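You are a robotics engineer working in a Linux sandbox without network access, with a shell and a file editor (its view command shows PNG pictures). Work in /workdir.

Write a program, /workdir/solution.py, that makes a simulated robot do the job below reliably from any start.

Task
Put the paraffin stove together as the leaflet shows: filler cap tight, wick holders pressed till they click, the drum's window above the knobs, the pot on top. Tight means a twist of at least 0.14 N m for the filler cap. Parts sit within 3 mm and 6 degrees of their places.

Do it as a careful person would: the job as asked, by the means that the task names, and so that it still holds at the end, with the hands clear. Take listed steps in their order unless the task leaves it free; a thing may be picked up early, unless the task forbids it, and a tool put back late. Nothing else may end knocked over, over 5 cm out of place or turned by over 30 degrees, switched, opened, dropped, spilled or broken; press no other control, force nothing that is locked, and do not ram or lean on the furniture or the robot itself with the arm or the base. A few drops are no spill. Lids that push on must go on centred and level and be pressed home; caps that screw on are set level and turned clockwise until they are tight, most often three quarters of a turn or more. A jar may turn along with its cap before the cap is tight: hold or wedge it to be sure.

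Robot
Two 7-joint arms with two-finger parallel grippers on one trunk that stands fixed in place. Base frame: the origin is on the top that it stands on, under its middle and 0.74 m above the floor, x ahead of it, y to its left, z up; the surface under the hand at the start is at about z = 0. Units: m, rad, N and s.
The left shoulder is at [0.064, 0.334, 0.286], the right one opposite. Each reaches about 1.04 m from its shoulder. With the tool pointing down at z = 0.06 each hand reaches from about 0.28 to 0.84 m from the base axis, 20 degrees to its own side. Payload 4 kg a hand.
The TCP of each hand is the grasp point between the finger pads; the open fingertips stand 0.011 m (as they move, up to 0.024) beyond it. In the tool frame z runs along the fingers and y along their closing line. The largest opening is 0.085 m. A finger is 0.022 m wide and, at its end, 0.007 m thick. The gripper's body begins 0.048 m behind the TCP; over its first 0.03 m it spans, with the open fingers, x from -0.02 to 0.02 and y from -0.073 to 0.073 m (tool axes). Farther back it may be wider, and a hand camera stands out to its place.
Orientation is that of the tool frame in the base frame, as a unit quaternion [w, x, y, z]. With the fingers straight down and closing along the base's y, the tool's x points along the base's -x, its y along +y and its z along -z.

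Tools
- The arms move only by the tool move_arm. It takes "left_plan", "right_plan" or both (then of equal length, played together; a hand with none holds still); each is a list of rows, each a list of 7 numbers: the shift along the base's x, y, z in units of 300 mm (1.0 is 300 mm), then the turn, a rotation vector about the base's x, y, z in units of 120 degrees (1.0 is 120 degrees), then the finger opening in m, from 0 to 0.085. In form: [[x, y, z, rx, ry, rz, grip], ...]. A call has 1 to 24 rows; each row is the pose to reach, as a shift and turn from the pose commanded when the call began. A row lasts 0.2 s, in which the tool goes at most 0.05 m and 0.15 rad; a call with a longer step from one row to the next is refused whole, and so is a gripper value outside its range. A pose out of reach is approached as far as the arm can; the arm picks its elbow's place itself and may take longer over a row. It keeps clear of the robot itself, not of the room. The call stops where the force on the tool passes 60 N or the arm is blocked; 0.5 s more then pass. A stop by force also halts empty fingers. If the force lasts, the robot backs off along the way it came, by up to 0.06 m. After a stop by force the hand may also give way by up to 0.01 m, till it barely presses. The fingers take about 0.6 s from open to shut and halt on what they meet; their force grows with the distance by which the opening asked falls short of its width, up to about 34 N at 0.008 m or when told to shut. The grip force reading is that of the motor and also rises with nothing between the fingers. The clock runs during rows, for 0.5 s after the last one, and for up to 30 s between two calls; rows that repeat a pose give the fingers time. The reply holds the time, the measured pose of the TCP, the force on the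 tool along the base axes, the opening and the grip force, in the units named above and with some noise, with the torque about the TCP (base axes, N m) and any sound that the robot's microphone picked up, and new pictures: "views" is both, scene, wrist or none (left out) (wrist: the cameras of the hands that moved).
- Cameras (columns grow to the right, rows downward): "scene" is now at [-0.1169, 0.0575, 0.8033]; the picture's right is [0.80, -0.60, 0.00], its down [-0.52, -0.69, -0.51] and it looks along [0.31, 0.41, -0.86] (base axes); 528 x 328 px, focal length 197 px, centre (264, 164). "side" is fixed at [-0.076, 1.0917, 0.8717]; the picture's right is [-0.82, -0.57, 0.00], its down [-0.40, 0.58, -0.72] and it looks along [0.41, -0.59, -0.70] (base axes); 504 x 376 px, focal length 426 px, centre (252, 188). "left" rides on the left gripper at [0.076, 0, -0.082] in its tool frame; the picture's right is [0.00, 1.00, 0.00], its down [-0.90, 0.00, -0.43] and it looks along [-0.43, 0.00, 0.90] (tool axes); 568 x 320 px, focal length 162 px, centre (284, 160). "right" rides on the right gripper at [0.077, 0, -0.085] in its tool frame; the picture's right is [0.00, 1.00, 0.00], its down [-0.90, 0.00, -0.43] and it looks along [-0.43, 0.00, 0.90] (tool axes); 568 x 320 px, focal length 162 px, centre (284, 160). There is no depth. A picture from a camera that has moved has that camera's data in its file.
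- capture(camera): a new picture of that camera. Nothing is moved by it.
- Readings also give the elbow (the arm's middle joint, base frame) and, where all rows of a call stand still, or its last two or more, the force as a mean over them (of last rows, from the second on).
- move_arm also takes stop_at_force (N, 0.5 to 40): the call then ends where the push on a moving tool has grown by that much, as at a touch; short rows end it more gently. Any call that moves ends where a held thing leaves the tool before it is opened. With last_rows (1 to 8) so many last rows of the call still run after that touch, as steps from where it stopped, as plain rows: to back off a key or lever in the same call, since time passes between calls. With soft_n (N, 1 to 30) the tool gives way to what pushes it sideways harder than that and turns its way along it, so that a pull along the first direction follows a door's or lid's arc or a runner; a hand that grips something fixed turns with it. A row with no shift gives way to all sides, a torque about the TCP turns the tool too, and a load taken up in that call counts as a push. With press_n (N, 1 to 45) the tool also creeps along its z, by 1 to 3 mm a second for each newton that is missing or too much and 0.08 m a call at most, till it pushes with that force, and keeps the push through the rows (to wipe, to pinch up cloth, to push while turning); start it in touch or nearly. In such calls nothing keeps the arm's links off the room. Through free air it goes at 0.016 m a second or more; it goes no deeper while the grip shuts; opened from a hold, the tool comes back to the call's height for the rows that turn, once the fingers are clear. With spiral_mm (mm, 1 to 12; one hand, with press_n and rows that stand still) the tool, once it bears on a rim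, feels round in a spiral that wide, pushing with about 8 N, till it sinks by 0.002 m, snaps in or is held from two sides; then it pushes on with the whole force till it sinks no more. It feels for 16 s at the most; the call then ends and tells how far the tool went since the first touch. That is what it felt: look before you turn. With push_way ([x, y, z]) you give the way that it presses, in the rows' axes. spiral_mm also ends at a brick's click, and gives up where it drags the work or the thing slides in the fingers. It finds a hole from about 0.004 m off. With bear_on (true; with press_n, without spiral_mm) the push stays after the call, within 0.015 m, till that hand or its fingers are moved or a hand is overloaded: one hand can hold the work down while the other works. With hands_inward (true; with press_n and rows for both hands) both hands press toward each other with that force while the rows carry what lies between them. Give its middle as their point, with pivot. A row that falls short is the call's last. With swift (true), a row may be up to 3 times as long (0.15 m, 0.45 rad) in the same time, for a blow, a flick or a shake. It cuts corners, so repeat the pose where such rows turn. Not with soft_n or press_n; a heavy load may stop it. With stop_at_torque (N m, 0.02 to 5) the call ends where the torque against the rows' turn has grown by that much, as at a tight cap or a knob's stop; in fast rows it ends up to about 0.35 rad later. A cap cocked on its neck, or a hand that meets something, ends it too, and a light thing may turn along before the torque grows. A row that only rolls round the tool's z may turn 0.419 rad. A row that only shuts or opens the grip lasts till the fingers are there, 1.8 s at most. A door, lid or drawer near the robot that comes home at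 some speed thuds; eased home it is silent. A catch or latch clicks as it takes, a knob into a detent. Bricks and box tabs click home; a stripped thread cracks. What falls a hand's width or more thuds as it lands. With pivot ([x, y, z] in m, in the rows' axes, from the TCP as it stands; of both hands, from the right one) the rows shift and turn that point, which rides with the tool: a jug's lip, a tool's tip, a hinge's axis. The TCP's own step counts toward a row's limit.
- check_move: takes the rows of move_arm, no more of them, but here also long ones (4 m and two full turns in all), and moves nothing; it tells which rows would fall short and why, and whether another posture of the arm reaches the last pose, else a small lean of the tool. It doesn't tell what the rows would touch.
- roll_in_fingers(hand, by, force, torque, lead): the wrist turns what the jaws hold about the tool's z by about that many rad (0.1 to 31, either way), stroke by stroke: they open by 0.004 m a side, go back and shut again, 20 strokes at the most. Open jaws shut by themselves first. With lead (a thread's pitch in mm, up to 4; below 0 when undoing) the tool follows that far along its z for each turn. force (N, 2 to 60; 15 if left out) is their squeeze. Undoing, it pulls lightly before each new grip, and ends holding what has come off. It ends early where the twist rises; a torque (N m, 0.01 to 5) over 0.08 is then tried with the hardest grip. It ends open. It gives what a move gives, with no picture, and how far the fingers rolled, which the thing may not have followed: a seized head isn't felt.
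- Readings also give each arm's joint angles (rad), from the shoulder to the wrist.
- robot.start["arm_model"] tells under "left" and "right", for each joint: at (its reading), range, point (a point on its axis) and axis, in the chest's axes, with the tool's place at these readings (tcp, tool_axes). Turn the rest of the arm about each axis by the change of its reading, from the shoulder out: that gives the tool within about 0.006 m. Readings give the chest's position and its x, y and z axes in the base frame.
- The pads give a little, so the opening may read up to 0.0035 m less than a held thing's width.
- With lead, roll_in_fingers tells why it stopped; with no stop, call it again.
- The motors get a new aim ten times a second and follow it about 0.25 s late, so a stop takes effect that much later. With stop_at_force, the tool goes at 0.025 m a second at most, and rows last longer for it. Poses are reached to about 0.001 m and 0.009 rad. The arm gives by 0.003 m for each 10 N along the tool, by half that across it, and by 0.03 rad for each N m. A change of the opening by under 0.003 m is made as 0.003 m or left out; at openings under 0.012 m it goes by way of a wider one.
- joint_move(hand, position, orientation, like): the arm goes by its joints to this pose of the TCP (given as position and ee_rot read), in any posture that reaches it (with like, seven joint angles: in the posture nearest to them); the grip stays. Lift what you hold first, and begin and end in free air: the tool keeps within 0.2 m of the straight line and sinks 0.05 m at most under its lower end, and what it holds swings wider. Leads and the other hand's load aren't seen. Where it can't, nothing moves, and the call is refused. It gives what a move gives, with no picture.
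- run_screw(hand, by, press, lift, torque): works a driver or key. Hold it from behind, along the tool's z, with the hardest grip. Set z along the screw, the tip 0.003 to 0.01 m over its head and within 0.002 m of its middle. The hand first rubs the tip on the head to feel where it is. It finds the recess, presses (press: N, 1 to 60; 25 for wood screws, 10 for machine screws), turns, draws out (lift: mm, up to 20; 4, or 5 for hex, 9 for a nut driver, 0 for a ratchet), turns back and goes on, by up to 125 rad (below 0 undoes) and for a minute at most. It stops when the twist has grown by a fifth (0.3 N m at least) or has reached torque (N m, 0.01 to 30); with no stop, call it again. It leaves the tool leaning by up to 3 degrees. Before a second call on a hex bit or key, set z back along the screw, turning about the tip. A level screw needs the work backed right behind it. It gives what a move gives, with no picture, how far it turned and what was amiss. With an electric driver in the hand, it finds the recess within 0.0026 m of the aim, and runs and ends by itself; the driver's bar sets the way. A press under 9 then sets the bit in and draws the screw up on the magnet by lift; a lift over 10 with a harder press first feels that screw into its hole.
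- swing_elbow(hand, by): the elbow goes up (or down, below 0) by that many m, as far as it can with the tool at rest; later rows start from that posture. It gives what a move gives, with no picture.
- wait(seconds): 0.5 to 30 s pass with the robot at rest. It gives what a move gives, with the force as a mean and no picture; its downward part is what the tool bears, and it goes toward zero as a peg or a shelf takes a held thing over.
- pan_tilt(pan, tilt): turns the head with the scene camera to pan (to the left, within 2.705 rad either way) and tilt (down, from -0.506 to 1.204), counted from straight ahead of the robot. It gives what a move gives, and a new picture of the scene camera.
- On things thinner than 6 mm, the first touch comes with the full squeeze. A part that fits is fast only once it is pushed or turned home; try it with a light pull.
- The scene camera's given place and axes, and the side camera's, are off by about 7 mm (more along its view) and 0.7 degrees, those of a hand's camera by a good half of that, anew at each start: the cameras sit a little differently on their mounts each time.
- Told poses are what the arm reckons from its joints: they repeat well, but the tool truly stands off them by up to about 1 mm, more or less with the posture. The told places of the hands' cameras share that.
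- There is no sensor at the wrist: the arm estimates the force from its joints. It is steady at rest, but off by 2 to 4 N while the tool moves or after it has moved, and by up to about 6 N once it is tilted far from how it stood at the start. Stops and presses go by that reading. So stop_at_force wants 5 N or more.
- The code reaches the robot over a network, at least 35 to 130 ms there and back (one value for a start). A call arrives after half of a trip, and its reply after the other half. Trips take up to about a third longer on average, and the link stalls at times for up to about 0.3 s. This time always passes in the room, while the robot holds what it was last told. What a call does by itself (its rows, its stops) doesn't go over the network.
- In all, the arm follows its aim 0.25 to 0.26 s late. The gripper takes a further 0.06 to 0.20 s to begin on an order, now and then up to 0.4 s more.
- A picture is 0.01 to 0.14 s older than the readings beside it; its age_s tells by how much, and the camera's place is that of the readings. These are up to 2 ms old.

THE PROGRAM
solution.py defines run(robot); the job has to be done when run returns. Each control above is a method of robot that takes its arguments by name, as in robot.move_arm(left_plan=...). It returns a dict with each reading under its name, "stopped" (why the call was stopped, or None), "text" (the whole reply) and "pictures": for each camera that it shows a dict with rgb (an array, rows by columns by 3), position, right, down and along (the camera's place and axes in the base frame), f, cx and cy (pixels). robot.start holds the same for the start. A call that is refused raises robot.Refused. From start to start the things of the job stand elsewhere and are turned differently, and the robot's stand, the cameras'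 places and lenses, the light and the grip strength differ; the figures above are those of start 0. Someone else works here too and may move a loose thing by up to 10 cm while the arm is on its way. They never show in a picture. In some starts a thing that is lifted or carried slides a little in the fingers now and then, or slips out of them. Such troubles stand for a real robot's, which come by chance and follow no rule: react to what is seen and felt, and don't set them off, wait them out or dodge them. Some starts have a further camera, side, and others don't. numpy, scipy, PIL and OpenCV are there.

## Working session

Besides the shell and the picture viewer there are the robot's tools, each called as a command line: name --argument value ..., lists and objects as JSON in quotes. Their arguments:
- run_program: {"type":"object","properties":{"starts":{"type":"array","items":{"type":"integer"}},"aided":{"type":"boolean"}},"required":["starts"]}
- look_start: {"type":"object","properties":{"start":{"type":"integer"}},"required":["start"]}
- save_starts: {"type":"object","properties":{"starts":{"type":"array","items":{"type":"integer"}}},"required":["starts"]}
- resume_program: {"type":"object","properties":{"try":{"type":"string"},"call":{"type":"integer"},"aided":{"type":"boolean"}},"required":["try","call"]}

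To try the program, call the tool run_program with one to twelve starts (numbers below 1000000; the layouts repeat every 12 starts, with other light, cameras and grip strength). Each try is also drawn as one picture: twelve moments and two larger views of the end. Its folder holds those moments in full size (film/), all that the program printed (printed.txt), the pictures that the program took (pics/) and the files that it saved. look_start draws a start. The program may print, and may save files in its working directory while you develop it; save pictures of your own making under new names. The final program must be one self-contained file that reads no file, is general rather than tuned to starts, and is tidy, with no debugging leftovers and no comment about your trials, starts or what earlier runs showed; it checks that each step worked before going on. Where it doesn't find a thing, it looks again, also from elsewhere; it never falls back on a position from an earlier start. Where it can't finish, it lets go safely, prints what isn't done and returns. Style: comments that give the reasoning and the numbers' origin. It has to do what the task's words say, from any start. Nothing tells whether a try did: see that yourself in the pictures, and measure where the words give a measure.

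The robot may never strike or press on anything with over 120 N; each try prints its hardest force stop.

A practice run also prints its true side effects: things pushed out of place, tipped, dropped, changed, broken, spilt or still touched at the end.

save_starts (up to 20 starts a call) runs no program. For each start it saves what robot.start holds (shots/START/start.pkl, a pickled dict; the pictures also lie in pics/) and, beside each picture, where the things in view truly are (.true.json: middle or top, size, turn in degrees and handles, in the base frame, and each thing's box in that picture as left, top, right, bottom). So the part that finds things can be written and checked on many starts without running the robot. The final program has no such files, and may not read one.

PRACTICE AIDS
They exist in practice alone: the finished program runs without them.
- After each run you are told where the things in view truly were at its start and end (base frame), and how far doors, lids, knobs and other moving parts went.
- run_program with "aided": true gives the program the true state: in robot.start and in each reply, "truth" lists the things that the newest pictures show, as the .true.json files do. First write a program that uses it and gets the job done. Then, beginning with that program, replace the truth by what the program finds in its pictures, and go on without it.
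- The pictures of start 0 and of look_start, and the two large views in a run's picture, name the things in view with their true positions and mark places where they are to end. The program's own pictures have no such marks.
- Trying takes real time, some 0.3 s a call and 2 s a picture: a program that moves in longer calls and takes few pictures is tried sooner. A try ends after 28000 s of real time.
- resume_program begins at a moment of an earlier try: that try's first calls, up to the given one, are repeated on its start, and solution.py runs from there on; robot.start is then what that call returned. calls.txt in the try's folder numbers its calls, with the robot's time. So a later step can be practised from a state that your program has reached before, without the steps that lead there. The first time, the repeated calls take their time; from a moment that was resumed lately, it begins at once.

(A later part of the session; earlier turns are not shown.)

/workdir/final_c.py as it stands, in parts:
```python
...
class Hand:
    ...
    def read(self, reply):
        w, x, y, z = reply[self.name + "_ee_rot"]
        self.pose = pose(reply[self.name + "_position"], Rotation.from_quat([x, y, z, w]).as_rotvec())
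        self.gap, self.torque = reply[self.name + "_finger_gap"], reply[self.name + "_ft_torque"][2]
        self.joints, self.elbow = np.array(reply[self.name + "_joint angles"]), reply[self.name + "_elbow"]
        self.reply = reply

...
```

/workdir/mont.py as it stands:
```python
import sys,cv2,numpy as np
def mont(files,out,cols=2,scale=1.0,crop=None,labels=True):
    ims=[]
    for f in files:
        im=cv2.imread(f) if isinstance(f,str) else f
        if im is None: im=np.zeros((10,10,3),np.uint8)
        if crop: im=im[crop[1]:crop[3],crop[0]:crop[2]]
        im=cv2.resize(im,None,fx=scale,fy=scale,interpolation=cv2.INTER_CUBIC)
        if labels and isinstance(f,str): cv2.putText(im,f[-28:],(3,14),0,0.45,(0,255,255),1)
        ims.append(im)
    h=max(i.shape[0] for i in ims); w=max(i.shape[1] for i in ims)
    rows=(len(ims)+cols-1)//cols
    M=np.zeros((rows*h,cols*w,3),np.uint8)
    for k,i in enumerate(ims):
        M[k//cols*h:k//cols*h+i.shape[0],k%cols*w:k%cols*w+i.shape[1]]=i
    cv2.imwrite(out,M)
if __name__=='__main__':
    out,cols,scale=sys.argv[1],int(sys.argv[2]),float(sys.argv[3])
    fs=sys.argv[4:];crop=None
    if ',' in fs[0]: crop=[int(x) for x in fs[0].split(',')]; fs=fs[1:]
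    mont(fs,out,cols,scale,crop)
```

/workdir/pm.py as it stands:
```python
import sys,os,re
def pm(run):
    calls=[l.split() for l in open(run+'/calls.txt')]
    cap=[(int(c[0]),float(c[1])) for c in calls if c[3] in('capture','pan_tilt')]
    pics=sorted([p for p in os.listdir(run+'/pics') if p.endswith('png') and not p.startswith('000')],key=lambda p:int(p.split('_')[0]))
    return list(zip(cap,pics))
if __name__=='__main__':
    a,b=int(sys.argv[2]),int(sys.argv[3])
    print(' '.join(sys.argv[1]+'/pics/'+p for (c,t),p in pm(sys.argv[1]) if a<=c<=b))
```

run_program --starts '[89,90,91,92,93,94,95,96,97,98,99,100]'

```text
start 89: the program ran to its end; ended at 556 s after 337 calls; force stops 0; side effects: none; picture: runs/041_start89/film.png
truly, at the start (base frame, m): stove tank middle [0.31, 0.429, 0.039], turned -92.0 degrees; flame cap middle [0.302, 0.175, 0.034], turned -93.0 degrees; flame cap middle [0.297, 0.105, 0.034], turned -93.0 degrees; flame cap middle [0.293, 0.035, 0.034], turned -93.0 degrees; stove drum middle [0.409, 0.788, 0.061], turned -36.0 degrees; pot grate middle [0.278, 0.676, 0.017], turned -86.0 degrees; stone dizi pot middle [0.395, 0.057, 0.06], turned -93.0 degrees; wick holder middle [0.227, 0.179, 0.024], turned -93.0 degrees; wick holder middle [0.223, 0.109, 0.024], turned -93.0 degrees; wick holder middle [0.218, 0.04, 0.024], turned -93.0 degrees; filler cap middle [0.25, -0.02, 0.017], turned -93.0 degrees; right stove tray middle [0.351, 0.079, 0.007], turned -93.0 degrees; stove leaflet middle [0.659, 0.352, 0.133], turned -88.0 degrees; yellow t-shirt middle [0.201, -0.209, 0.033], its own corners (two of the hem, then the upper outer ends) [[0.137, -0.204, 0.001], [0.175, -0.214, 0.001], [0.226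, -0.302, 0.001], [0.151, -0.13, 0.001]], the middle of its top edge [0.298, -0.225, 0.002], 22% lying open; left stove tray middle [0.364, 0.733, 0.007], turned -86.0 degrees
truly, at the end (base frame, m): stove tank middle [0.31, 0.429, 0.039], turned -92.0 degrees; flame cap middle [0.356, 0.46, 0.083], turned -34.0 degrees; flame cap middle [0.302, 0.493, 0.083], turned -15.0 degrees; flame cap middle [0.3, 0.429, 0.083], turned -14.0 degrees; stove drum middle [0.319, 0.462, 0.105], turned -92.0 degrees; pot grate middle [0.32, 0.462, 0.162], turned -92.0 degrees; stone dizi pot middle [0.319, 0.462, 0.227], turned -25.0 degrees; wick holder middle [0.356, 0.46, 0.068], turned -55.0 degrees; wick holder middle [0.299, 0.43, 0.068], turned -14.0 degrees; wick holder middle [0.301, 0.494, 0.068], turned 25.0 degrees; filler cap middle [0.315, 0.335, 0.073], turned 146.0 degrees; left stove tray middle [0.364, 0.733, 0.007], turned -86.0 degrees; folded red t-shirt middle [0.151, -0.59, 0.01], turned -91.0 degrees
The stove is together.

start 90: the program ran to its end; ended at 547 s after 332 calls; force stops 0; side effects: none; picture: runs/041_start90/film.png
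truly, at the start (base frame, m): stove tank middle [0.301, 0.457, 0.039], turned -80.0 degrees; flame cap middle [0.307, 0.218, 0.034], turned -87.0 degrees; flame cap middle [0.311, 0.148, 0.034], turned -87.0 degrees; flame cap middle [0.314, 0.078, 0.034], turned -87.0 degrees; stove drum middle [0.453, 0.824, 0.061], turned -43.0 degrees; pot grate middle [0.311, 0.727, 0.017], turned -93.0 degrees; stone dizi pot middle [0.413, 0.111, 0.06], turned -87.0 degrees; wick holder middle [0.232, 0.214, 0.024], turned -87.0 degrees; wick holder middle [0.236, 0.144, 0.024], turned -87.0 degrees; wick holder middle [0.239, 0.075, 0.024], turned -87.0 degrees; filler cap middle [0.277, 0.019, 0.017], turned -87.0 degrees; right stove tray middle [0.367, 0.128, 0.007], turned -87.0 degrees; left stove tray middle [0.403, 0.774, 0.007], turned -93.0 degrees; stove leaflet middle [0.666, 0.396, 0.133], turned -91.0 degrees; yellow t-shirt middle [0.201, -0.159, 0.033], its own corners (two of the hem, then the upper outer ends) [[0.137, -0.154, 0.001], [0.175, -0.164, 0.001], [0.226, -0.252, 0.001], [0.151, -0.08, 0.001]], the middle of its top edge [0.298, -0.175, 0.002], 22% lying open
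truly, at the end (base frame, m): stove tank middle [0.302, 0.457, 0.039], turned -79.0 degrees; flame cap middle [0.29, 0.455, 0.083], turned -37.0 degrees; flame cap middle [0.278, 0.518, 0.083], turned -6.0 degrees; flame cap middle [0.34, 0.497, 0.083], turned -17.0 degrees; stove drum middle [0.303, 0.49, 0.105], turned -80.0 degrees; pot grate middle [0.304, 0.49, 0.162], turned -139.0 degrees; stone dizi pot middle [0.303, 0.49, 0.227], turned -27.0 degrees; wick holder middle [0.291, 0.455, 0.068], turned -37.0 degrees; wick holder middle [0.339, 0.497, 0.068], turned -47.0 degrees; wick holder middle [0.279, 0.518, 0.068], turned 15.0 degrees; filler cap middle [0.326, 0.366, 0.073], turned 154.0 degrees; left stove tray middle [0.403, 0.774, 0.007], turned -93.0 degrees; folded red t-shirt middle [0.151, -0.54, 0.01], turned -91.0 degrees
The stove is together.

start 91: the program ran to its end; ended at 706 s after 399 calls; force stops 0; side effects: none; picture: runs/041_start91/film.png
truly, at the start (base frame, m): stove tank middle [0.242, 0.008, 0.039], turned -63.0 degrees; flame cap middle [0.269, -0.23, 0.034], turned -94.0 degrees; flame cap middle [0.264, -0.3, 0.034], turned -94.0 degrees; flame cap middle [0.259, -0.369, 0.034], turned -94.0 degrees; stove drum middle [0.351, 0.409, 0.061], turned -36.0 degrees; pot grate middle [0.221, 0.295, 0.017], turned -86.0 degrees; stone dizi pot middle [0.361, -0.349, 0.06], turned -94.0 degrees; wick holder middle [0.194, -0.225, 0.024], turned -94.0 degrees; wick holder middle [0.189, -0.294, 0.024], turned -94.0 degrees; wick holder middle [0.184, -0.364, 0.024], turned -94.0 degrees; filler cap middle [0.215, -0.424, 0.017], turned -94.0 degrees; stove leaflet middle [0.624, -0.072, 0.133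], turned -90.0 degrees; right stove tray middle [0.317, -0.327, 0.007], turned -94.0 degrees
truly, at the end (base frame, m): stove tank middle [0.242, 0.007, 0.039], turned -63.0 degrees; flame cap middle [0.203, 0.061, 0.083], turned -86.0 degrees; flame cap middle [0.266, 0.056, 0.083], turned -77.0 degrees; flame cap middle [0.232, 0.003, 0.083], turned -96.0 degrees; stove drum middle [0.234, 0.04, 0.105], turned -62.0 degrees; pot grate middle [0.233, 0.04, 0.162], turned -123.0 degrees; stone dizi pot middle [0.233, 0.039, 0.227], turned -27.0 degrees; wick holder middle [0.267, 0.057, 0.068], turned -98.0 degrees; wick holder middle [0.203, 0.06, 0.068], turned -86.0 degrees; wick holder middle [0.232, 0.003, 0.068], turned 131.0 degrees; filler cap middle [0.29, -0.073, 0.073], turned 172.0 degrees; yellow t-shirt middle [0.151, -0.609, 0.033], its own corners (two of the hem, then the upper outer ends) [[0.087, -0.604, 0.001], [0.125, -0.614, 0.001], [0.176, -0.702, 0.001], [0.101, -0.53, 0.001]], the middle of its top edge [0.248, -0.625, 0.002], 22% lying open
Trying again: the left hand did not get where it was sent (it fell short).
The stove is together.

start 92: the program ran to its end; ended at 584 s after 345 calls; force stops 0; side effects: none; picture: runs/041_start92/film.png
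truly, at the start (base frame, m): stove tank middle [0.359, 0.449, 0.039], turned -83.0 degrees; flame cap middle [0.309, 0.223, 0.034], turned -96.0 degrees; flame cap middle [0.302, 0.153, 0.034], turned -96.0 degrees; flame cap middle [0.295, 0.084, 0.034], turned -96.0 degrees; stove drum middle [0.404, 0.867, 0.061], turned -28.0 degrees; pot grate middle [0.291, 0.737, 0.017], turned -78.0 degrees; stone dizi pot middle [0.397, 0.102, 0.06], turned -96.0 degrees; wick holder middle [0.234, 0.23, 0.024], turned -96.0 degrees; wick holder middle [0.227, 0.161, 0.024], turned -96.0 degrees; wick holder middle [0.221, 0.091, 0.024], turned -96.0 degrees; filler cap middle [0.25, 0.031, 0.017], turned -96.0 degrees; right stove tray middle [0.354, 0.125, 0.007], turned -96.0 degrees; stove leaflet middle [0.674, 0.355, 0.133], turned -89.0 degrees; yellow t-shirt middle [0.201, -0.159, 0.033], its own corners (two of the hem, then the upper outer ends) [[0.137, -0.154, 0.001], [0.175, -0.164, 0.001], [0.226, -0.252, 0.001], [0.151, -0.08, 0.001]], the middle of its top edge [0.298, -0.175, 0.002], 22% lying open; left stove tray middle [0.368, 0.806, 0.007], turned -78.0 degrees
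truly, at the end (base frame, m): stove tank middle [0.359, 0.449, 0.039], turned -82.0 degrees; flame cap middle [0.349, 0.447, 0.083], turned -37.0 degrees; flame cap middle [0.339, 0.512, 0.083], turned -26.0 degrees; flame cap middle [0.398, 0.487, 0.083], turned -25.0 degrees; stove drum middle [0.363, 0.483, 0.105], turned -85.0 degrees; pot grate middle [0.363, 0.483, 0.162], turned -83.0 degrees; stone dizi pot middle [0.362, 0.482, 0.227], turned -38.0 degrees; wick holder middle [0.348, 0.448, 0.068], turned -4.0 degrees; wick holder middle [0.398, 0.487, 0.068], turned -52.0 degrees; wick holder middle [0.339, 0.512, 0.068], turned 13.0 degrees; filler cap middle [0.379, 0.358, 0.073], turned 143.0 degrees; left stove tray middle [0.368, 0.806, 0.007], turned -78.0 degrees; folded red t-shirt middle [0.151, -0.54, 0.01], turned -91.0 degrees
The stove is together.

start 93: the program ran to its end; ended at 559 s after 326 calls; force stops 0; side effects: none; picture: runs/041_start93/film.png
truly, at the start (base frame, m): stove tank middle [0.342, 0.458, 0.039], turned -86.0 degrees; flame cap middle [0.31, 0.228, 0.034], turned -93.0 degrees; flame cap middle [0.306, 0.158, 0.034], turned -93.0 degrees; flame cap middle [0.302, 0.089, 0.034], turned -93.0 degrees; stove drum middle [0.407, 0.821, 0.061], turned -41.0 degrees; pot grate middle [0.267, 0.72, 0.017], turned -91.0 degrees; stone dizi pot middle [0.404, 0.111, 0.06], turned -93.0 degrees; wick holder middle [0.235, 0.232, 0.024], turned -93.0 degrees; wick holder middle [0.231, 0.162, 0.024], turned -93.0 degrees; wick holder middle [0.228, 0.092, 0.024], turned -93.0 degrees; filler cap middle [0.259, 0.033, 0.017], turned -93.0 degrees; right stove tray middle [0.36, 0.132, 0.007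], turned -93.0 degrees; left stove tray middle [0.358, 0.769, 0.007], turned -91.0 degrees; yellow t-shirt middle [0.201, -0.159, 0.033], its own corners (two of the hem, then the upper outer ends) [[0.137, -0.154, 0.001], [0.175, -0.164, 0.001], [0.226, -0.252, 0.001], [0.151, -0.08, 0.001]], the middle of its top edge [0.298, -0.175, 0.002], 22% lying open; stove leaflet middle [0.676, 0.413, 0.133], turned -93.0 degrees
truly, at the end (base frame, m): stove tank middle [0.341, 0.458, 0.039], turned -86.0 degrees; flame cap middle [0.33, 0.457, 0.083], turned -49.0 degrees; flame cap middle [0.326, 0.521, 0.083], turned -19.0 degrees; flame cap middle [0.383, 0.494, 0.083], turned -18.0 degrees; stove drum middle [0.348, 0.492, 0.105], turned -87.0 degrees; pot grate middle [0.349, 0.492, 0.162], turned -146.0 degrees; stone dizi pot middle [0.348, 0.491, 0.227], turned -29.0 degrees; wick holder middle [0.33, 0.458, 0.068], turned -47.0 degrees; wick holder middle [0.384, 0.494, 0.068], turned -49.0 degrees; wick holder middle [0.326, 0.522, 0.068], turned 1.0 degrees; filler cap middle [0.355, 0.366, 0.073], turned 151.0 degrees; left stove tray middle [0.358, 0.769, 0.007], turned -91.0 degrees; folded red t-shirt middle [0.151, -0.54, 0.01], turned -91.0 degrees
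The stove is together.

start 94: the program ran to its end; ended at 682 s after 408 calls; force stops 0; side effects: none; picture: runs/041_start94/film.png
truly, at the start (base frame, m): stove tank middle [0.241, 0.466, 0.039], turned -94.0 degrees; flame cap middle [0.254, 0.218, 0.034], turned -89.0 degrees; flame cap middle [0.255, 0.149, 0.034], turned -89.0 degrees; flame cap middle [0.256, 0.079, 0.034], turned -89.0 degrees; stove drum middle [0.357, 0.849, 0.061], turned -47.0 degrees; pot grate middle [0.208, 0.762, 0.017], turned -97.0 degrees; stone dizi pot middle [0.356, 0.108, 0.06], turned -89.0 degrees; wick holder middle [0.179, 0.217, 0.024], turned -89.0 degrees; wick holder middle [0.18, 0.148, 0.024], turned -89.0 degrees; wick holder middle [0.181, 0.078, 0.024], turned -89.0 degrees; filler cap middle [0.217, 0.021, 0.017], turned -89.0 degrees; right stove tray middle [0.31, 0.126, 0.007], turned -89.0 degrees; left stove tray middle [0.304, 0.802, 0.007], turned -97.0 degrees; stove leaflet middle [0.632, 0.4, 0.133], turned -92.0 degrees; yellow t-shirt middle [0.151, -0.159, 0.033], its own corners (two of the hem, then the upper outer ends) [[0.087, -0.154, 0.001], [0.125, -0.164, 0.001], [0.176, -0.252, 0.001], [0.101, -0.08, 0.001]], the middle of its top edge [0.248, -0.175, 0.002], 22% lying open
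truly, at the end (base frame, m): stove tank middle [0.183, 0.516, 0.039], turned -92.0 degrees; flame cap middle [0.171, 0.518, 0.083], turned -1.0 degrees; flame cap middle [0.175, 0.582, 0.083], turned 9.0 degrees; flame cap middle [0.228, 0.547, 0.083], turned 9.0 degrees; stove drum middle [0.193, 0.549, 0.105], turned -92.0 degrees; pot grate middle [0.194, 0.549, 0.162], turned -93.0 degrees; stone dizi pot middle [0.191, 0.548, 0.227], turned 7.0 degrees; wick holder middle [0.172, 0.517, 0.068], turned -12.0 degrees; wick holder middle [0.174, 0.581, 0.068], turned 70.0 degrees; wick holder middle [0.228, 0.547, 0.068], turned 35.0 degrees; filler cap middle [0.186, 0.423, 0.073], turned -172.0 degrees; left stove tray middle [0.304, 0.802, 0.007], turned -97.0 degrees; folded red t-shirt middle [0.101, -0.54, 0.01], turned -91.0 degrees
The stove is together.

start 95: the program ran to its end; ended at 610 s after 355 calls; force stops 0; side effects: none; picture: runs/041_start95/film.png
truly, at the start (base frame, m): stove tank middle [0.261, 0.121, 0.039], turned -82.0 degrees; flame cap middle [0.264, -0.136, 0.034], turned -96.0 degrees; flame cap middle [0.257, -0.205, 0.034], turned -96.0 degrees; flame cap middle [0.25, -0.274, 0.034], turned -96.0 degrees; stove drum middle [0.412, 0.484, 0.061], turned -46.0 degrees; pot grate middle [0.265, 0.395, 0.017], turned -96.0 degrees; stone dizi pot middle [0.352, -0.256, 0.06], turned -96.0 degrees; wick holder middle [0.189, -0.128, 0.024], turned -96.0 degrees; wick holder middle [0.182, -0.198, 0.024], turned -96.0 degrees; wick holder middle [0.175, -0.267, 0.024], turned -96.0 degrees; filler cap middle [0.205, -0.328, 0.017], turned -96.0 degrees; stove leaflet middle [0.614, 0.05, 0.133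], turned -90.0 degrees; right stove tray middle [0.309, -0.233, 0.007], turned -96.0 degrees; yellow t-shirt middle [0.151, -0.509, 0.033], its own corners (two of the hem, then the upper outer ends) [[0.087, -0.504, 0.001], [0.125, -0.514, 0.001], [0.176, -0.602, 0.001], [0.101, -0.43, 0.001]], the middle of its top edge [0.248, -0.525, 0.002], 22% lying open; left stove tray middle [0.359, 0.437, 0.007], turned -96.0 degrees
truly, at the end (base frame, m): stove tank middle [0.261, 0.121, 0.039], turned -82.0 degrees; flame cap middle [0.3, 0.159, 0.083], turned -68.0 degrees; flame cap middle [0.241, 0.183, 0.083], turned -68.0 degrees; flame cap middle [0.25, 0.12, 0.083], turned -76.0 degrees; stove drum middle [0.264, 0.155, 0.105], turned -82.0 degrees; pot grate middle [0.264, 0.156, 0.162], turned -142.0 degrees; stone dizi pot middle [0.263, 0.155, 0.227], turned -76.0 degrees; wick holder middle [0.241, 0.184, 0.068], turned 3.0 degrees; wick holder middle [0.3, 0.16, 0.068], turned -56.0 degrees; wick holder middle [0.25, 0.12, 0.068], turned 178.0 degrees; filler cap middle [0.281, 0.03, 0.073], turned 104.0 degrees; yellow t-shirt middle [0.151, -0.509, 0.033], its own corners (two of the hem, then the upper outer ends) [[0.087, -0.504, 0.001], [0.125, -0.514, 0.001], [0.176, -0.602, 0.001], [0.101, -0.43, 0.001]], the middle of its top edge [0.248, -0.525, 0.002], 22% lying open; folded red t-shirt middle [0.101, -0.89, 0.01], turned -91.0 degrees
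The stove is together.

start 96: the program ran to its end; ended at 781 s after 415 calls; force stops 0; side effects: none; picture: runs/041_start96/film.png
truly, at the start (base frame, m): stove tank middle [0.342, 0.464, 0.039], turned -102.0 degrees; flame cap middle [0.311, 0.225, 0.034], turned -93.0 degrees; flame cap middle [0.307, 0.156, 0.034], turned -93.0 degrees; flame cap middle [0.303, 0.086, 0.034], turned -93.0 degrees; stove drum middle [0.426, 0.844, 0.061], turned -38.0 degrees; pot grate middle [0.291, 0.737, 0.017], turned -88.0 degrees; stone dizi pot middle [0.405, 0.108, 0.06], turned -93.0 degrees; wick holder middle [0.236, 0.229, 0.024], turned -93.0 degrees; wick holder middle [0.232, 0.16, 0.024], turned -93.0 degrees; wick holder middle [0.229, 0.09, 0.024], turned -93.0 degrees; filler cap middle [0.26, 0.031, 0.017], turned -93.0 degrees; right stove tray middle [0.361, 0.129, 0.007], turned -93.0 degrees; stove leaflet middle [0.662, 0.355, 0.133], turned -89.0 degrees; yellow t-shirt middle [0.201, -0.159, 0.033], its own corners (two of the hem, then the upper outer ends) [[0.137, -0.154, 0.001], [0.175, -0.164, 0.001], [0.226, -0.252, 0.001], [0.151, -0.08, 0.001]], the middle of its top edge [0.298, -0.175, 0.002], 22% lying open
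truly, at the end (base frame, m): stove tank middle [0.341, 0.464, 0.039], turned -102.0 degrees; flame cap middle [0.331, 0.467, 0.083], turned -46.0 degrees; flame cap middle [0.344, 0.529, 0.083], turned -26.0 degrees; flame cap middle [0.391, 0.487, 0.083], turned -26.0 degrees; stove drum middle [0.357, 0.495, 0.105], turned -103.0 degrees; pot grate middle [0.357, 0.496, 0.162], turned -102.0 degrees; stone dizi pot middle [0.355, 0.496, 0.227], turned -128.0 degrees; wick holder middle [0.331, 0.467, 0.068], turned -57.0 degrees; wick holder middle [0.392, 0.486, 0.068], turned -65.0 degrees; wick holder middle [0.345, 0.53, 0.068], turned -11.0 degrees; filler cap middle [0.329, 0.371, 0.073], turned 154.0 degrees; left stove tray middle [0.38, 0.79, 0.007], turned -88.0 degrees; folded red t-shirt middle [0.151, -0.54, 0.01], turned -91.0 degrees
Trying again: the pot slipped out of the fingers.
Trying again: the pot had fallen and has been set down anew.
Trying again: the pot had fallen and has been set down anew.
The stove is together.

start 97: the program ran to its end; ended at 594 s after 329 calls; force stops 0; side effects: none; picture: runs/041_start97/film.png
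truly, at the start (base frame, m): stove tank middle [0.307, 0.464, 0.039], turned -95.0 degrees; flame cap middle [0.301, 0.219, 0.034], turned -89.0 degrees; flame cap middle [0.302, 0.149, 0.034], turned -89.0 degrees; flame cap middle [0.303, 0.079, 0.034], turned -89.0 degrees; stove drum middle [0.392, 0.842, 0.061], turned -33.0 degrees; pot grate middle [0.268, 0.723, 0.017], turned -83.0 degrees; stone dizi pot middle [0.403, 0.108, 0.06], turned -89.0 degrees; wick holder middle [0.226, 0.218, 0.024], turned -89.0 degrees; wick holder middle [0.227, 0.148, 0.024], turned -89.0 degrees; wick holder middle [0.228, 0.078, 0.024], turned -89.0 degrees; filler cap middle [0.264, 0.021, 0.017], turned -89.0 degrees; right stove tray middle [0.358, 0.126, 0.007], turned -89.0 degrees; stove leaflet middle [0.66, 0.4, 0.133], turned -91.0 degrees; yellow t-shirt middle [0.201, -0.159, 0.033], its own corners (two of the hem, then the upper outer ends) [[0.137, -0.154, 0.001], [0.175, -0.164, 0.001], [0.226, -0.252, 0.001], [0.151, -0.08, 0.001]], the middle of its top edge [0.298, -0.175, 0.002], 22% lying open; left stove tray middle [0.351, 0.785, 0.007], turned -83.0 degrees
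truly, at the end (base frame, m): stove tank middle [0.306, 0.464, 0.039], turned -94.0 degrees; flame cap middle [0.295, 0.466, 0.083], turned -33.0 degrees; flame cap middle [0.299, 0.53, 0.083], turned -14.0 degrees; flame cap middle [0.353, 0.494, 0.083], turned -14.0 degrees; stove drum middle [0.318, 0.496, 0.105], turned -95.0 degrees; pot grate middle [0.318, 0.496, 0.162], turned -95.0 degrees; stone dizi pot middle [0.316, 0.496, 0.227], turned -24.0 degrees; wick holder middle [0.295, 0.465, 0.068], turned -54.0 degrees; wick holder middle [0.3, 0.529, 0.068], turned 26.0 degrees; wick holder middle [0.353, 0.493, 0.068], turned -53.0 degrees; filler cap middle [0.307, 0.37, 0.073], turned 156.0 degrees; left stove tray middle [0.351, 0.785, 0.007], turned -83.0 degrees; folded red t-shirt middle [0.151, -0.54, 0.01], turned -91.0 degrees
The stove is together.

start 98: the program ran to its end; ended at 4539 s after 1566 calls; force stops 0; side effects: none; picture: runs/041_start98/film.png
truly, at the start (base frame, m): stove tank middle [0.266, 0.004, 0.039], turned -106.0 degrees; flame cap middle [0.273, -0.226, 0.034], turned -92.0 degrees; flame cap middle [0.27, -0.295, 0.034], turned -92.0 degrees; flame cap middle [0.268, -0.365, 0.034], turned -92.0 degrees; stove drum middle [0.378, 0.405, 0.061], turned -44.0 degrees; pot grate middle [0.232, 0.313, 0.017], turned -94.0 degrees; stone dizi pot middle [0.369, -0.341, 0.06], turned -92.0 degrees; wick holder middle [0.198, -0.223, 0.024], turned -92.0 degrees; wick holder middle [0.195, -0.293, 0.024], turned -92.0 degrees; wick holder middle [0.193, -0.362, 0.024], turned -92.0 degrees; filler cap middle [0.226, -0.421, 0.017], turned -92.0 degrees; stove leaflet middle [0.629, -0.036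, 0.133], turned -90.0 degrees; right stove tray middle [0.325, -0.321, 0.007], turned -92.0 degrees
truly, at the end (base frame, m): stove tank middle [0.267, 0.003, 0.039], turned -106.0 degrees; flame cap middle [0.274, 0.07, 0.083], turned -78.0 degrees; flame cap middle [0.318, 0.023, 0.083], turned -78.0 degrees; flame cap middle [0.257, 0.007, 0.083], turned -136.0 degrees; stove drum middle [0.378, 0.405, 0.061], turned -44.0 degrees; pot grate middle [0.232, 0.313, 0.017], turned -94.0 degrees; stone dizi pot middle [0.369, -0.341, 0.06], turned -92.0 degrees; wick holder middle [0.319, 0.023, 0.068], turned -124.0 degrees; wick holder middle [0.274, 0.069, 0.068], turned -112.0 degrees; wick holder middle [0.257, 0.007, 0.068], turned 80.0 degrees; filler cap middle [0.249, -0.088, 0.073], turned 175.0 degrees; yellow t-shirt middle [0.151, -0.609, 0.033], its own corners (two of the hem, then the upper outer ends) [[0.087, -0.604, 0.001], [0.125, -0.614, 0.001], [0.176, -0.702, 0.001], [0.101, -0.53, 0.001]], the middle of its top edge [0.248, -0.625, 0.002], 22% lying open
Trying again: the flame cap slipped out of the fingers.
Trying again: the fingers shut to 0.0000 m, which is not the flame cap's width.
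Trying again: neither hand can get at the flame cap.
Trying again: neither hand can get at the flame cap.
Trying again: neither hand can get at the flame cap.
Trying again: neither hand can get at the flame cap.
Trying again: neither hand can get at the flame cap.
Trying again: neither hand can get at the flame cap.
Trying again: neither hand can get at the flame cap.
Trying again: neither hand can get at the flame cap.
Trying again: the fingers shut to 0.0000 m, which is not the flame cap's width.
Trying again: the fingers shut to 0.0000 m, which is not the flame cap's width.
Stopped: the flame cap could not be put in place. Not done: flame cap, drum, grate, pot

start 99: the program ran to its end; ended at 549 s after 333 calls; force stops 0; side effects: none; picture: runs/041_start99/film.png
truly, at the start (base frame, m): stove tank middle [0.351, 0.467, 0.039], turned -80.0 degrees; flame cap middle [0.318, 0.224, 0.034], turned -94.0 degrees; flame cap middle [0.314, 0.154, 0.034], turned -94.0 degrees; flame cap middle [0.309, 0.085, 0.034], turned -94.0 degrees; stove drum middle [0.427, 0.841, 0.061], turned -45.0 degrees; pot grate middle [0.28, 0.751, 0.017], turned -95.0 degrees; stone dizi pot middle [0.411, 0.106, 0.06], turned -94.0 degrees; wick holder middle [0.243, 0.229, 0.024], turned -94.0 degrees; wick holder middle [0.239, 0.159, 0.024], turned -94.0 degrees; wick holder middle [0.234, 0.089, 0.024], turned -94.0 degrees; filler cap middle [0.266, 0.03, 0.017], turned -94.0 degrees; right stove tray middle [0.367, 0.128, 0.007], turned -94.0 degrees; stove leaflet middle [0.679, 0.406, 0.133], turned -92.0 degrees; yellow t-shirt middle [0.201, -0.159, 0.033], its own corners (two of the hem, then the upper outer ends) [[0.137, -0.154,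 0.001], [0.175, -0.164, 0.001], [0.226, -0.252, 0.001], [0.151, -0.08, 0.001]], the middle of its top edge [0.298, -0.175, 0.002], 22% lying open; left stove tray middle [0.374, 0.794, 0.007], turned -95.0 degrees
truly, at the end (base frame, m): stove tank middle [0.351, 0.467, 0.039], turned -79.0 degrees; flame cap middle [0.328, 0.528, 0.083], turned -33.0 degrees; flame cap middle [0.341, 0.465, 0.083], turned -33.0 degrees; flame cap middle [0.388, 0.507, 0.083], turned -23.0 degrees; stove drum middle [0.353, 0.501, 0.105], turned -80.0 degrees; pot grate middle [0.353, 0.501, 0.162], turned -140.0 degrees; stone dizi pot middle [0.352, 0.501, 0.227], turned -33.0 degrees; wick holder middle [0.34, 0.466, 0.068], turned -177.0 degrees; wick holder middle [0.388, 0.508, 0.068], turned -42.0 degrees; wick holder middle [0.328, 0.529, 0.068], turned 41.0 degrees; filler cap middle [0.376, 0.377, 0.073], turned 147.0 degrees; left stove tray middle [0.374, 0.794, 0.007], turned -95.0 degrees; folded red t-shirt middle [0.151, -0.54, 0.01], turned -91.0 degrees
The stove is together.

start 100: the program ran to its end; ended at 636 s after 355 calls; force stops 0; side effects: none; picture: runs/041_start100/film.png
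truly, at the start (base frame, m): stove tank middle [0.51, 0.004, 0.039], turned 169.0 degrees; flame cap middle [0.294, 0.035, 0.034], turned -179.0 degrees; flame cap middle [0.224, 0.034, 0.034], turned -179.0 degrees; flame cap middle [0.155, 0.032, 0.034], turned -179.0 degrees; stove drum middle [0.884, -0.12, 0.061], turned -143.0 degrees; pot grate middle [0.814, 0.038, 0.017], turned 167.0 degrees; stone dizi pot middle [0.185, -0.067, 0.06], turned -179.0 degrees; wick holder middle [0.293, 0.11, 0.024], turned -179.0 degrees; wick holder middle [0.223, 0.108, 0.024], turned -179.0 degrees; wick holder middle [0.153, 0.107, 0.024], turned -179.0 degrees; filler cap middle [0.096, 0.071, 0.017], turned -179.0 degrees; stove leaflet middle [0.41, -0.328, 0.133], turned -180.0 degrees; right stove tray middle [0.202, -0.022, 0.007], turned -179.0 degrees
truly, at the end (base frame, m): stove tank middle [0.51, 0.004, 0.039], turned 169.0 degrees; flame cap middle [0.535, -0.046, 0.083], turned 151.0 degrees; flame cap middle [0.576, 0.002, 0.083], turned 151.0 degrees; flame cap middle [0.513, 0.014, 0.083], turned 141.0 degrees; stove drum middle [0.542, -0.008, 0.105], turned 169.0 degrees; pot grate middle [0.541, -0.008, 0.162], turned 170.0 degrees; stone dizi pot middle [0.541, -0.008, 0.227], turned 140.0 degrees; wick holder middle [0.534, -0.046, 0.068], turned -160.0 degrees; wick holder middle [0.576, 0.003, 0.068], turned 163.0 degrees; wick holder middle [0.513, 0.015, 0.068], turned -169.0 degrees; filler cap middle [0.417, 0.014, 0.073], turned 21.0 degrees
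The stove is together.
```

```bash
cd /workdir; ls runs/041_start98; head -5 runs/041_start98/calls.txt | cut -c1-200; python3 - <<'E'
L=open('/workdir/runs/041_start98/calls.txt').read().splitlines()
for l in L[215:300]: print(l[:110])
E
```

```text
calls.txt
film
film.png
pics
printed.txt
solution.py
1 5.1 s move_arm
2 9.4 s move_arm
3 10.7 s swing_elbow
4 12.0 s swing_elbow
5 16.8 s move_arm
216 392.6 s move_arm
217 394.4 s move_arm
218 398.4 s move_arm
219 398.5 s capture
220 400.7 s move_arm
221 400.7 s capture
222 400.9 s check_move
223 403.0 s move_arm
224 403.9 s move_arm
225 404.0 s capture
226 406.9 s move_arm
227 407.8 s move_arm
228 409.3 s move_arm
229 409.4 s capture
230 415.2 s move_arm
231 415.3 s check_move
232 415.3 s capture
233 416.9 s move_arm
234 417.0 s capture
235 419.8 s move_arm
236 419.8 s capture
237 421.3 s move_arm
238 423.1 s move_arm
239 426.7 s move_arm
240 426.8 s capture
241 426.9 s check_move
242 430.0 s move_arm
243 431.0 s move_arm
244 431.9 s move_arm
245 431.9 s capture
246 435.1 s move_arm
247 436.0 s move_arm
248 437.5 s move_arm
249 437.6 s capture
250 443.5 s move_arm
251 443.5 s check_move
252 443.6 s capture
253 445.2 s move_arm
254 446.1 s move_arm
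255 446.1 s capture
256 448.9 s move_arm
257 449.0 s capture
258 450.7 s move_arm
259 452.9 s move_arm
260 457.0 s move_arm
261 458.5 s swing_elbow
262 458.6 s capture
263 459.9 s move_arm
264 459.9 s capture
265 460.1 s check_move
266 463.2 s move_arm
267 464.2 s move_arm
268 464.4 s capture
269 466.1 s move_arm
270 469.1 s move_arm
271 469.1 s capture
272 472.2 s move_arm
273 472.3 s capture
274 484.7 s move_arm
275 484.7 s capture
276 486.6 s move_arm
277 486.7 s capture
278 489.0 s move_arm
279 490.4 s swing_elbow
280 490.4 s capture
281 501.6 s move_arm
282 503.7 s swing_elbow
283 503.7 s capture
284 507.2 s move_arm
285 507.2 s capture
286 517.8 s move_arm
287 519.9 s swing_elbow
288 519.9 s capture
289 521.8 s move_arm
290 521.9 s capture
291 523.6 s move_arm
292 523.6 s capture
293 532.9 s move_arm
294 532.9 s capture
295 535.2 s move_arm
296 535.2 s capture
297 537.4 s move_arm
298 537.4 s capture
299 548.8 s move_arm
300 550.6 s move_arm
```

View /workdir/runs/041_start98/film.png

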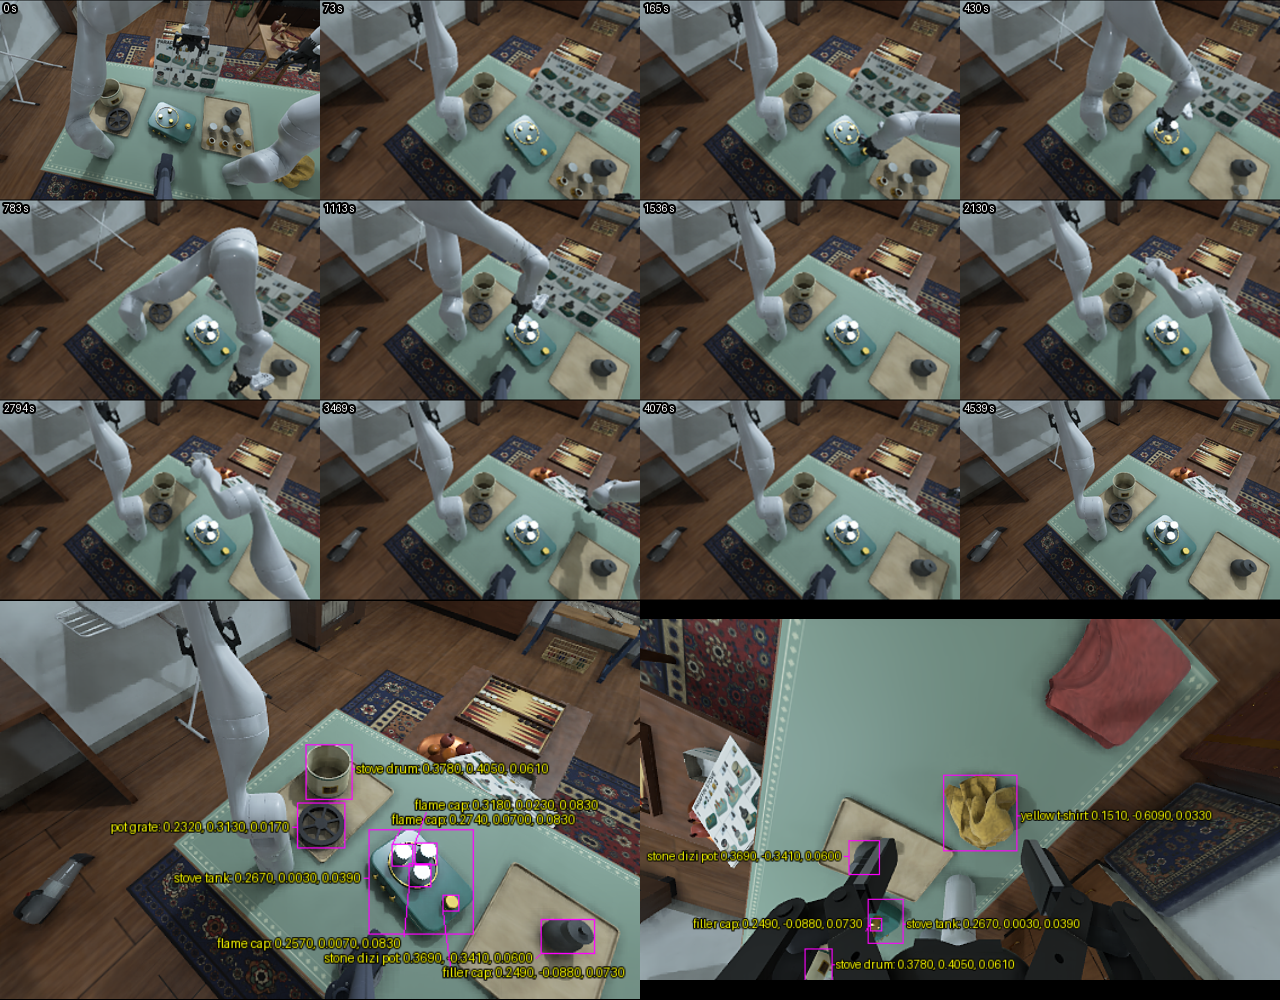

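```bash
cd /workdir && ls runs/041_start98/film; python3 mont.py /tmp/m.png 4 0.62 $(for s in 89 90 91 92 93 94 95 96 97 98 99 100; do ls runs/041_start$s/film/* | grep -v end | tail -1; done); python3 mont.py /tmp/m2.png 3 0.95 $(python3 pm.py runs/041_start98 257 276)
```

```text
00_0s.png
01_73s.png
02_165s.png
03_430s.png
04_783s.png
05_1113s.png
06_1536s.png
07_2130s.png
08_2794s.png
09_3469s.png
10_4076s.png
11_4539s.png
```

View /tmp/m.png

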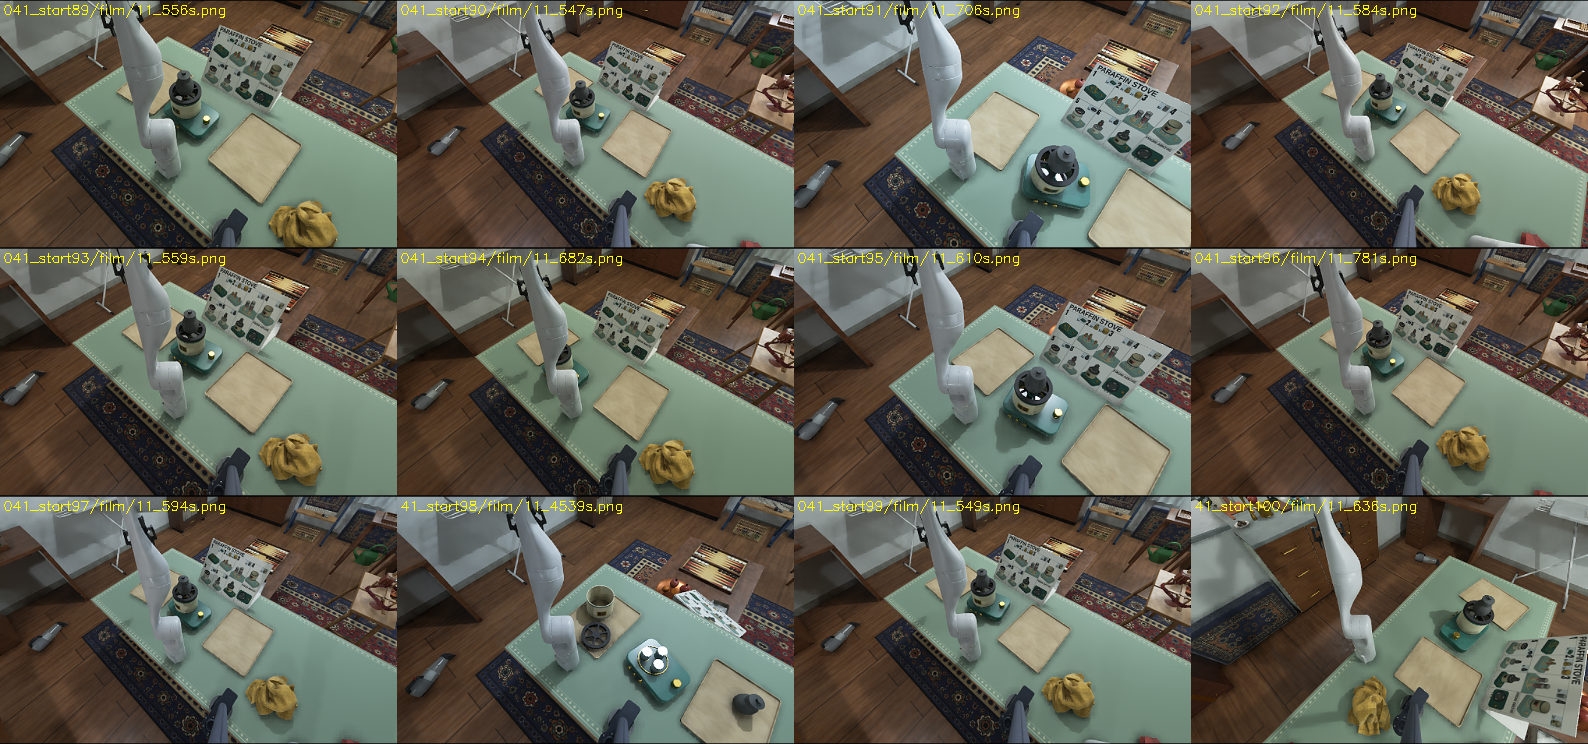

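View /tmp/m2.png

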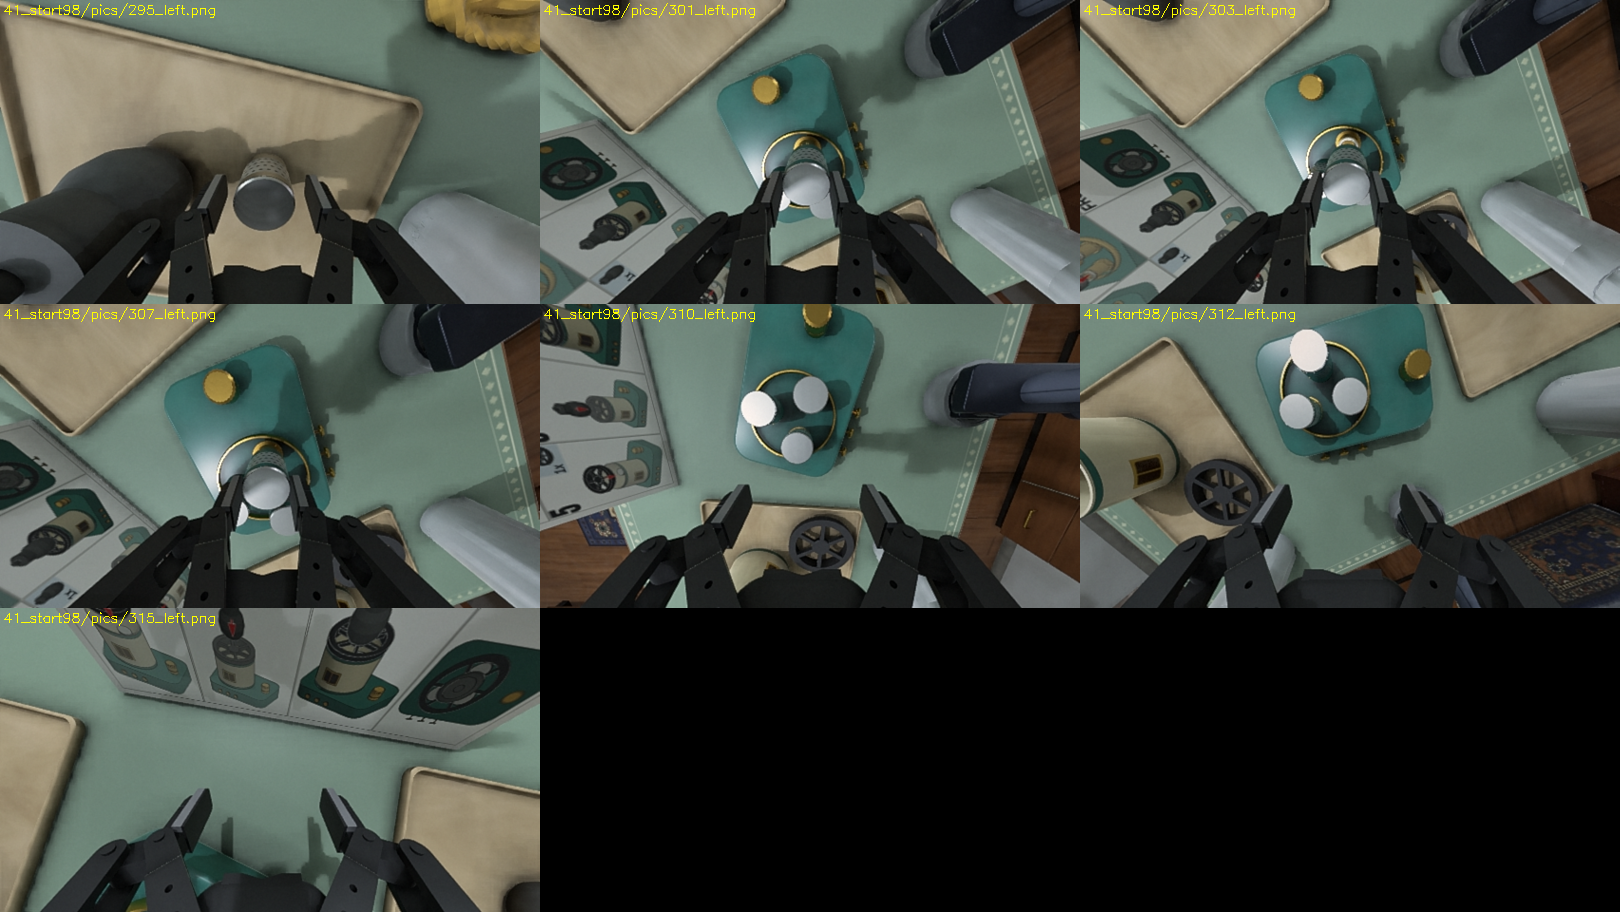

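```bash
cd /workdir
cat > solution.py <<'E'
import numpy as np
def run(robot):
    def tell(r):
        print(r["left_position"], r["left_finger_gap"], r.get("stopped"), [(t["centre"], t["tilt"]) for t in r.get("truth", []) if t["name"] == "flame cap"])
    tell(robot.start)
    for k in range(4):
        r = robot.move_arm(left_plan=[[0, 0, -0.005 * (i + 1) / 0.3, 0, 0, 0, 0.0] for i in range(2)], stop_at_force=12, views="wrist")
        tell(r)
E
python3 mont.py /tmp/m.png 3 0.95 $(python3 pm.py runs/041_start98 240 245) $(python3 pm.py runs/041_start98 262 268)
```

```text
(no output)
```

resume_program --try "041_start98" --call 268 --aided true

```text
start 98: the program ran to its end; ended at 469 s after 4 calls; force stops 0; side effects: stove flame2 is still touched; picture: runs/042_start98/film.png
truly, at the start (base frame, m): stove tank middle [0.266, 0.004, 0.039], turned -106.0 degrees; flame cap middle [0.273, -0.226, 0.034], turned -92.0 degrees; flame cap middle [0.27, -0.295, 0.034], turned -92.0 degrees; flame cap middle [0.268, -0.365, 0.034], turned -92.0 degrees; stove drum middle [0.378, 0.405, 0.061], turned -44.0 degrees; pot grate middle [0.232, 0.313, 0.017], turned -94.0 degrees; stone dizi pot middle [0.369, -0.341, 0.06], turned -92.0 degrees; wick holder middle [0.198, -0.223, 0.024], turned -92.0 degrees; wick holder middle [0.195, -0.293, 0.024], turned -92.0 degrees; wick holder middle [0.193, -0.362, 0.024], turned -92.0 degrees; filler cap middle [0.226, -0.421, 0.017], turned -92.0 degrees; stove leaflet middle [0.629, -0.036, 0.133], turned -90.0 degrees; right stove tray middle [0.325, -0.321, 0.007], turned -92.0 degrees
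truly, at the end (base frame, m): stove tank middle [0.267, 0.003, 0.039], turned -106.0 degrees; flame cap middle [0.274, 0.07, 0.083], turned -78.0 degrees; flame cap middle [0.318, 0.023, 0.083], turned -78.0 degrees; flame cap middle [0.257, 0.008, 0.083], turned -138.0 degrees; stove drum middle [0.378, 0.405, 0.061], turned -44.0 degrees; pot grate middle [0.232, 0.313, 0.017], turned -94.0 degrees; stone dizi pot middle [0.369, -0.341, 0.06], turned -92.0 degrees; wick holder middle [0.319, 0.023, 0.068], turned -124.0 degrees; wick holder middle [0.274, 0.069, 0.068], turned -112.0 degrees; wick holder middle [0.257, 0.007, 0.068], turned 80.0 degrees; filler cap middle [0.249, -0.088, 0.073], turned 175.0 degrees; right stove tray middle [0.325, -0.321, 0.007], turned -92.0 degrees; stove leaflet middle [0.629, -0.036, 0.133], turned -90.0 degrees; yellow t-shirt middle [0.151, -0.609, 0.033], its own corners (two of the hem, then the upper outer ends) [[0.087, -0.604, 0.001], [0.125, -0.614, 0.001], [0.176, -0.702, 0.001], [0.101, -0.53, 0.001]], the middle of its top edge [0.248, -0.625, 0.002], 22% lying open; left stove tray middle [0.326, 0.357, 0.007], turned -94.0 degrees
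[0.2585, 0.0083, 0.1584] 0.0405 None [([0.274, 0.07, 0.083], 0), ([0.318, 0.023, 0.083], 0), ([0.258, 0.009, 0.112], 1)]
[0.2583, 0.0086, 0.1494] 0.016 stopped in row 2 (left hand): the held thing left the tool; the commanded pose is now the measured one [([0.274, 0.07, 0.083], 0), ([0.318, 0.023, 0.083], 0), ([0.257, 0.008, 0.083], 0)]
[0.2578, 0.0092, 0.139] 0.0 None [([0.274, 0.07, 0.083], 0), ([0.318, 0.023, 0.083], 0), ([0.257, 0.008, 0.083], 0)]
[0.2584, 0.0084, 0.1355] 0.0 stopped in row 2 (left hand): the force on the tool changed by as much as was asked; the commanded pose now lies on the row's line, as far along as the tool got [([0.274, 0.07, 0.083], 0), ([0.318, 0.023, 0.083], 0), ([0.257, 0.008, 0.083], 0)]
[0.2587, 0.0084, 0.1354] 0.0 stopped in row 2 (left hand): the force on the tool changed by as much as was asked; the commanded pose now lies on the row's line, as far along as the tool got [([0.274, 0.07, 0.083], 0), ([0.318, 0.023, 0.083], 0), ([0.257, 0.008, 0.083], 0)]
```

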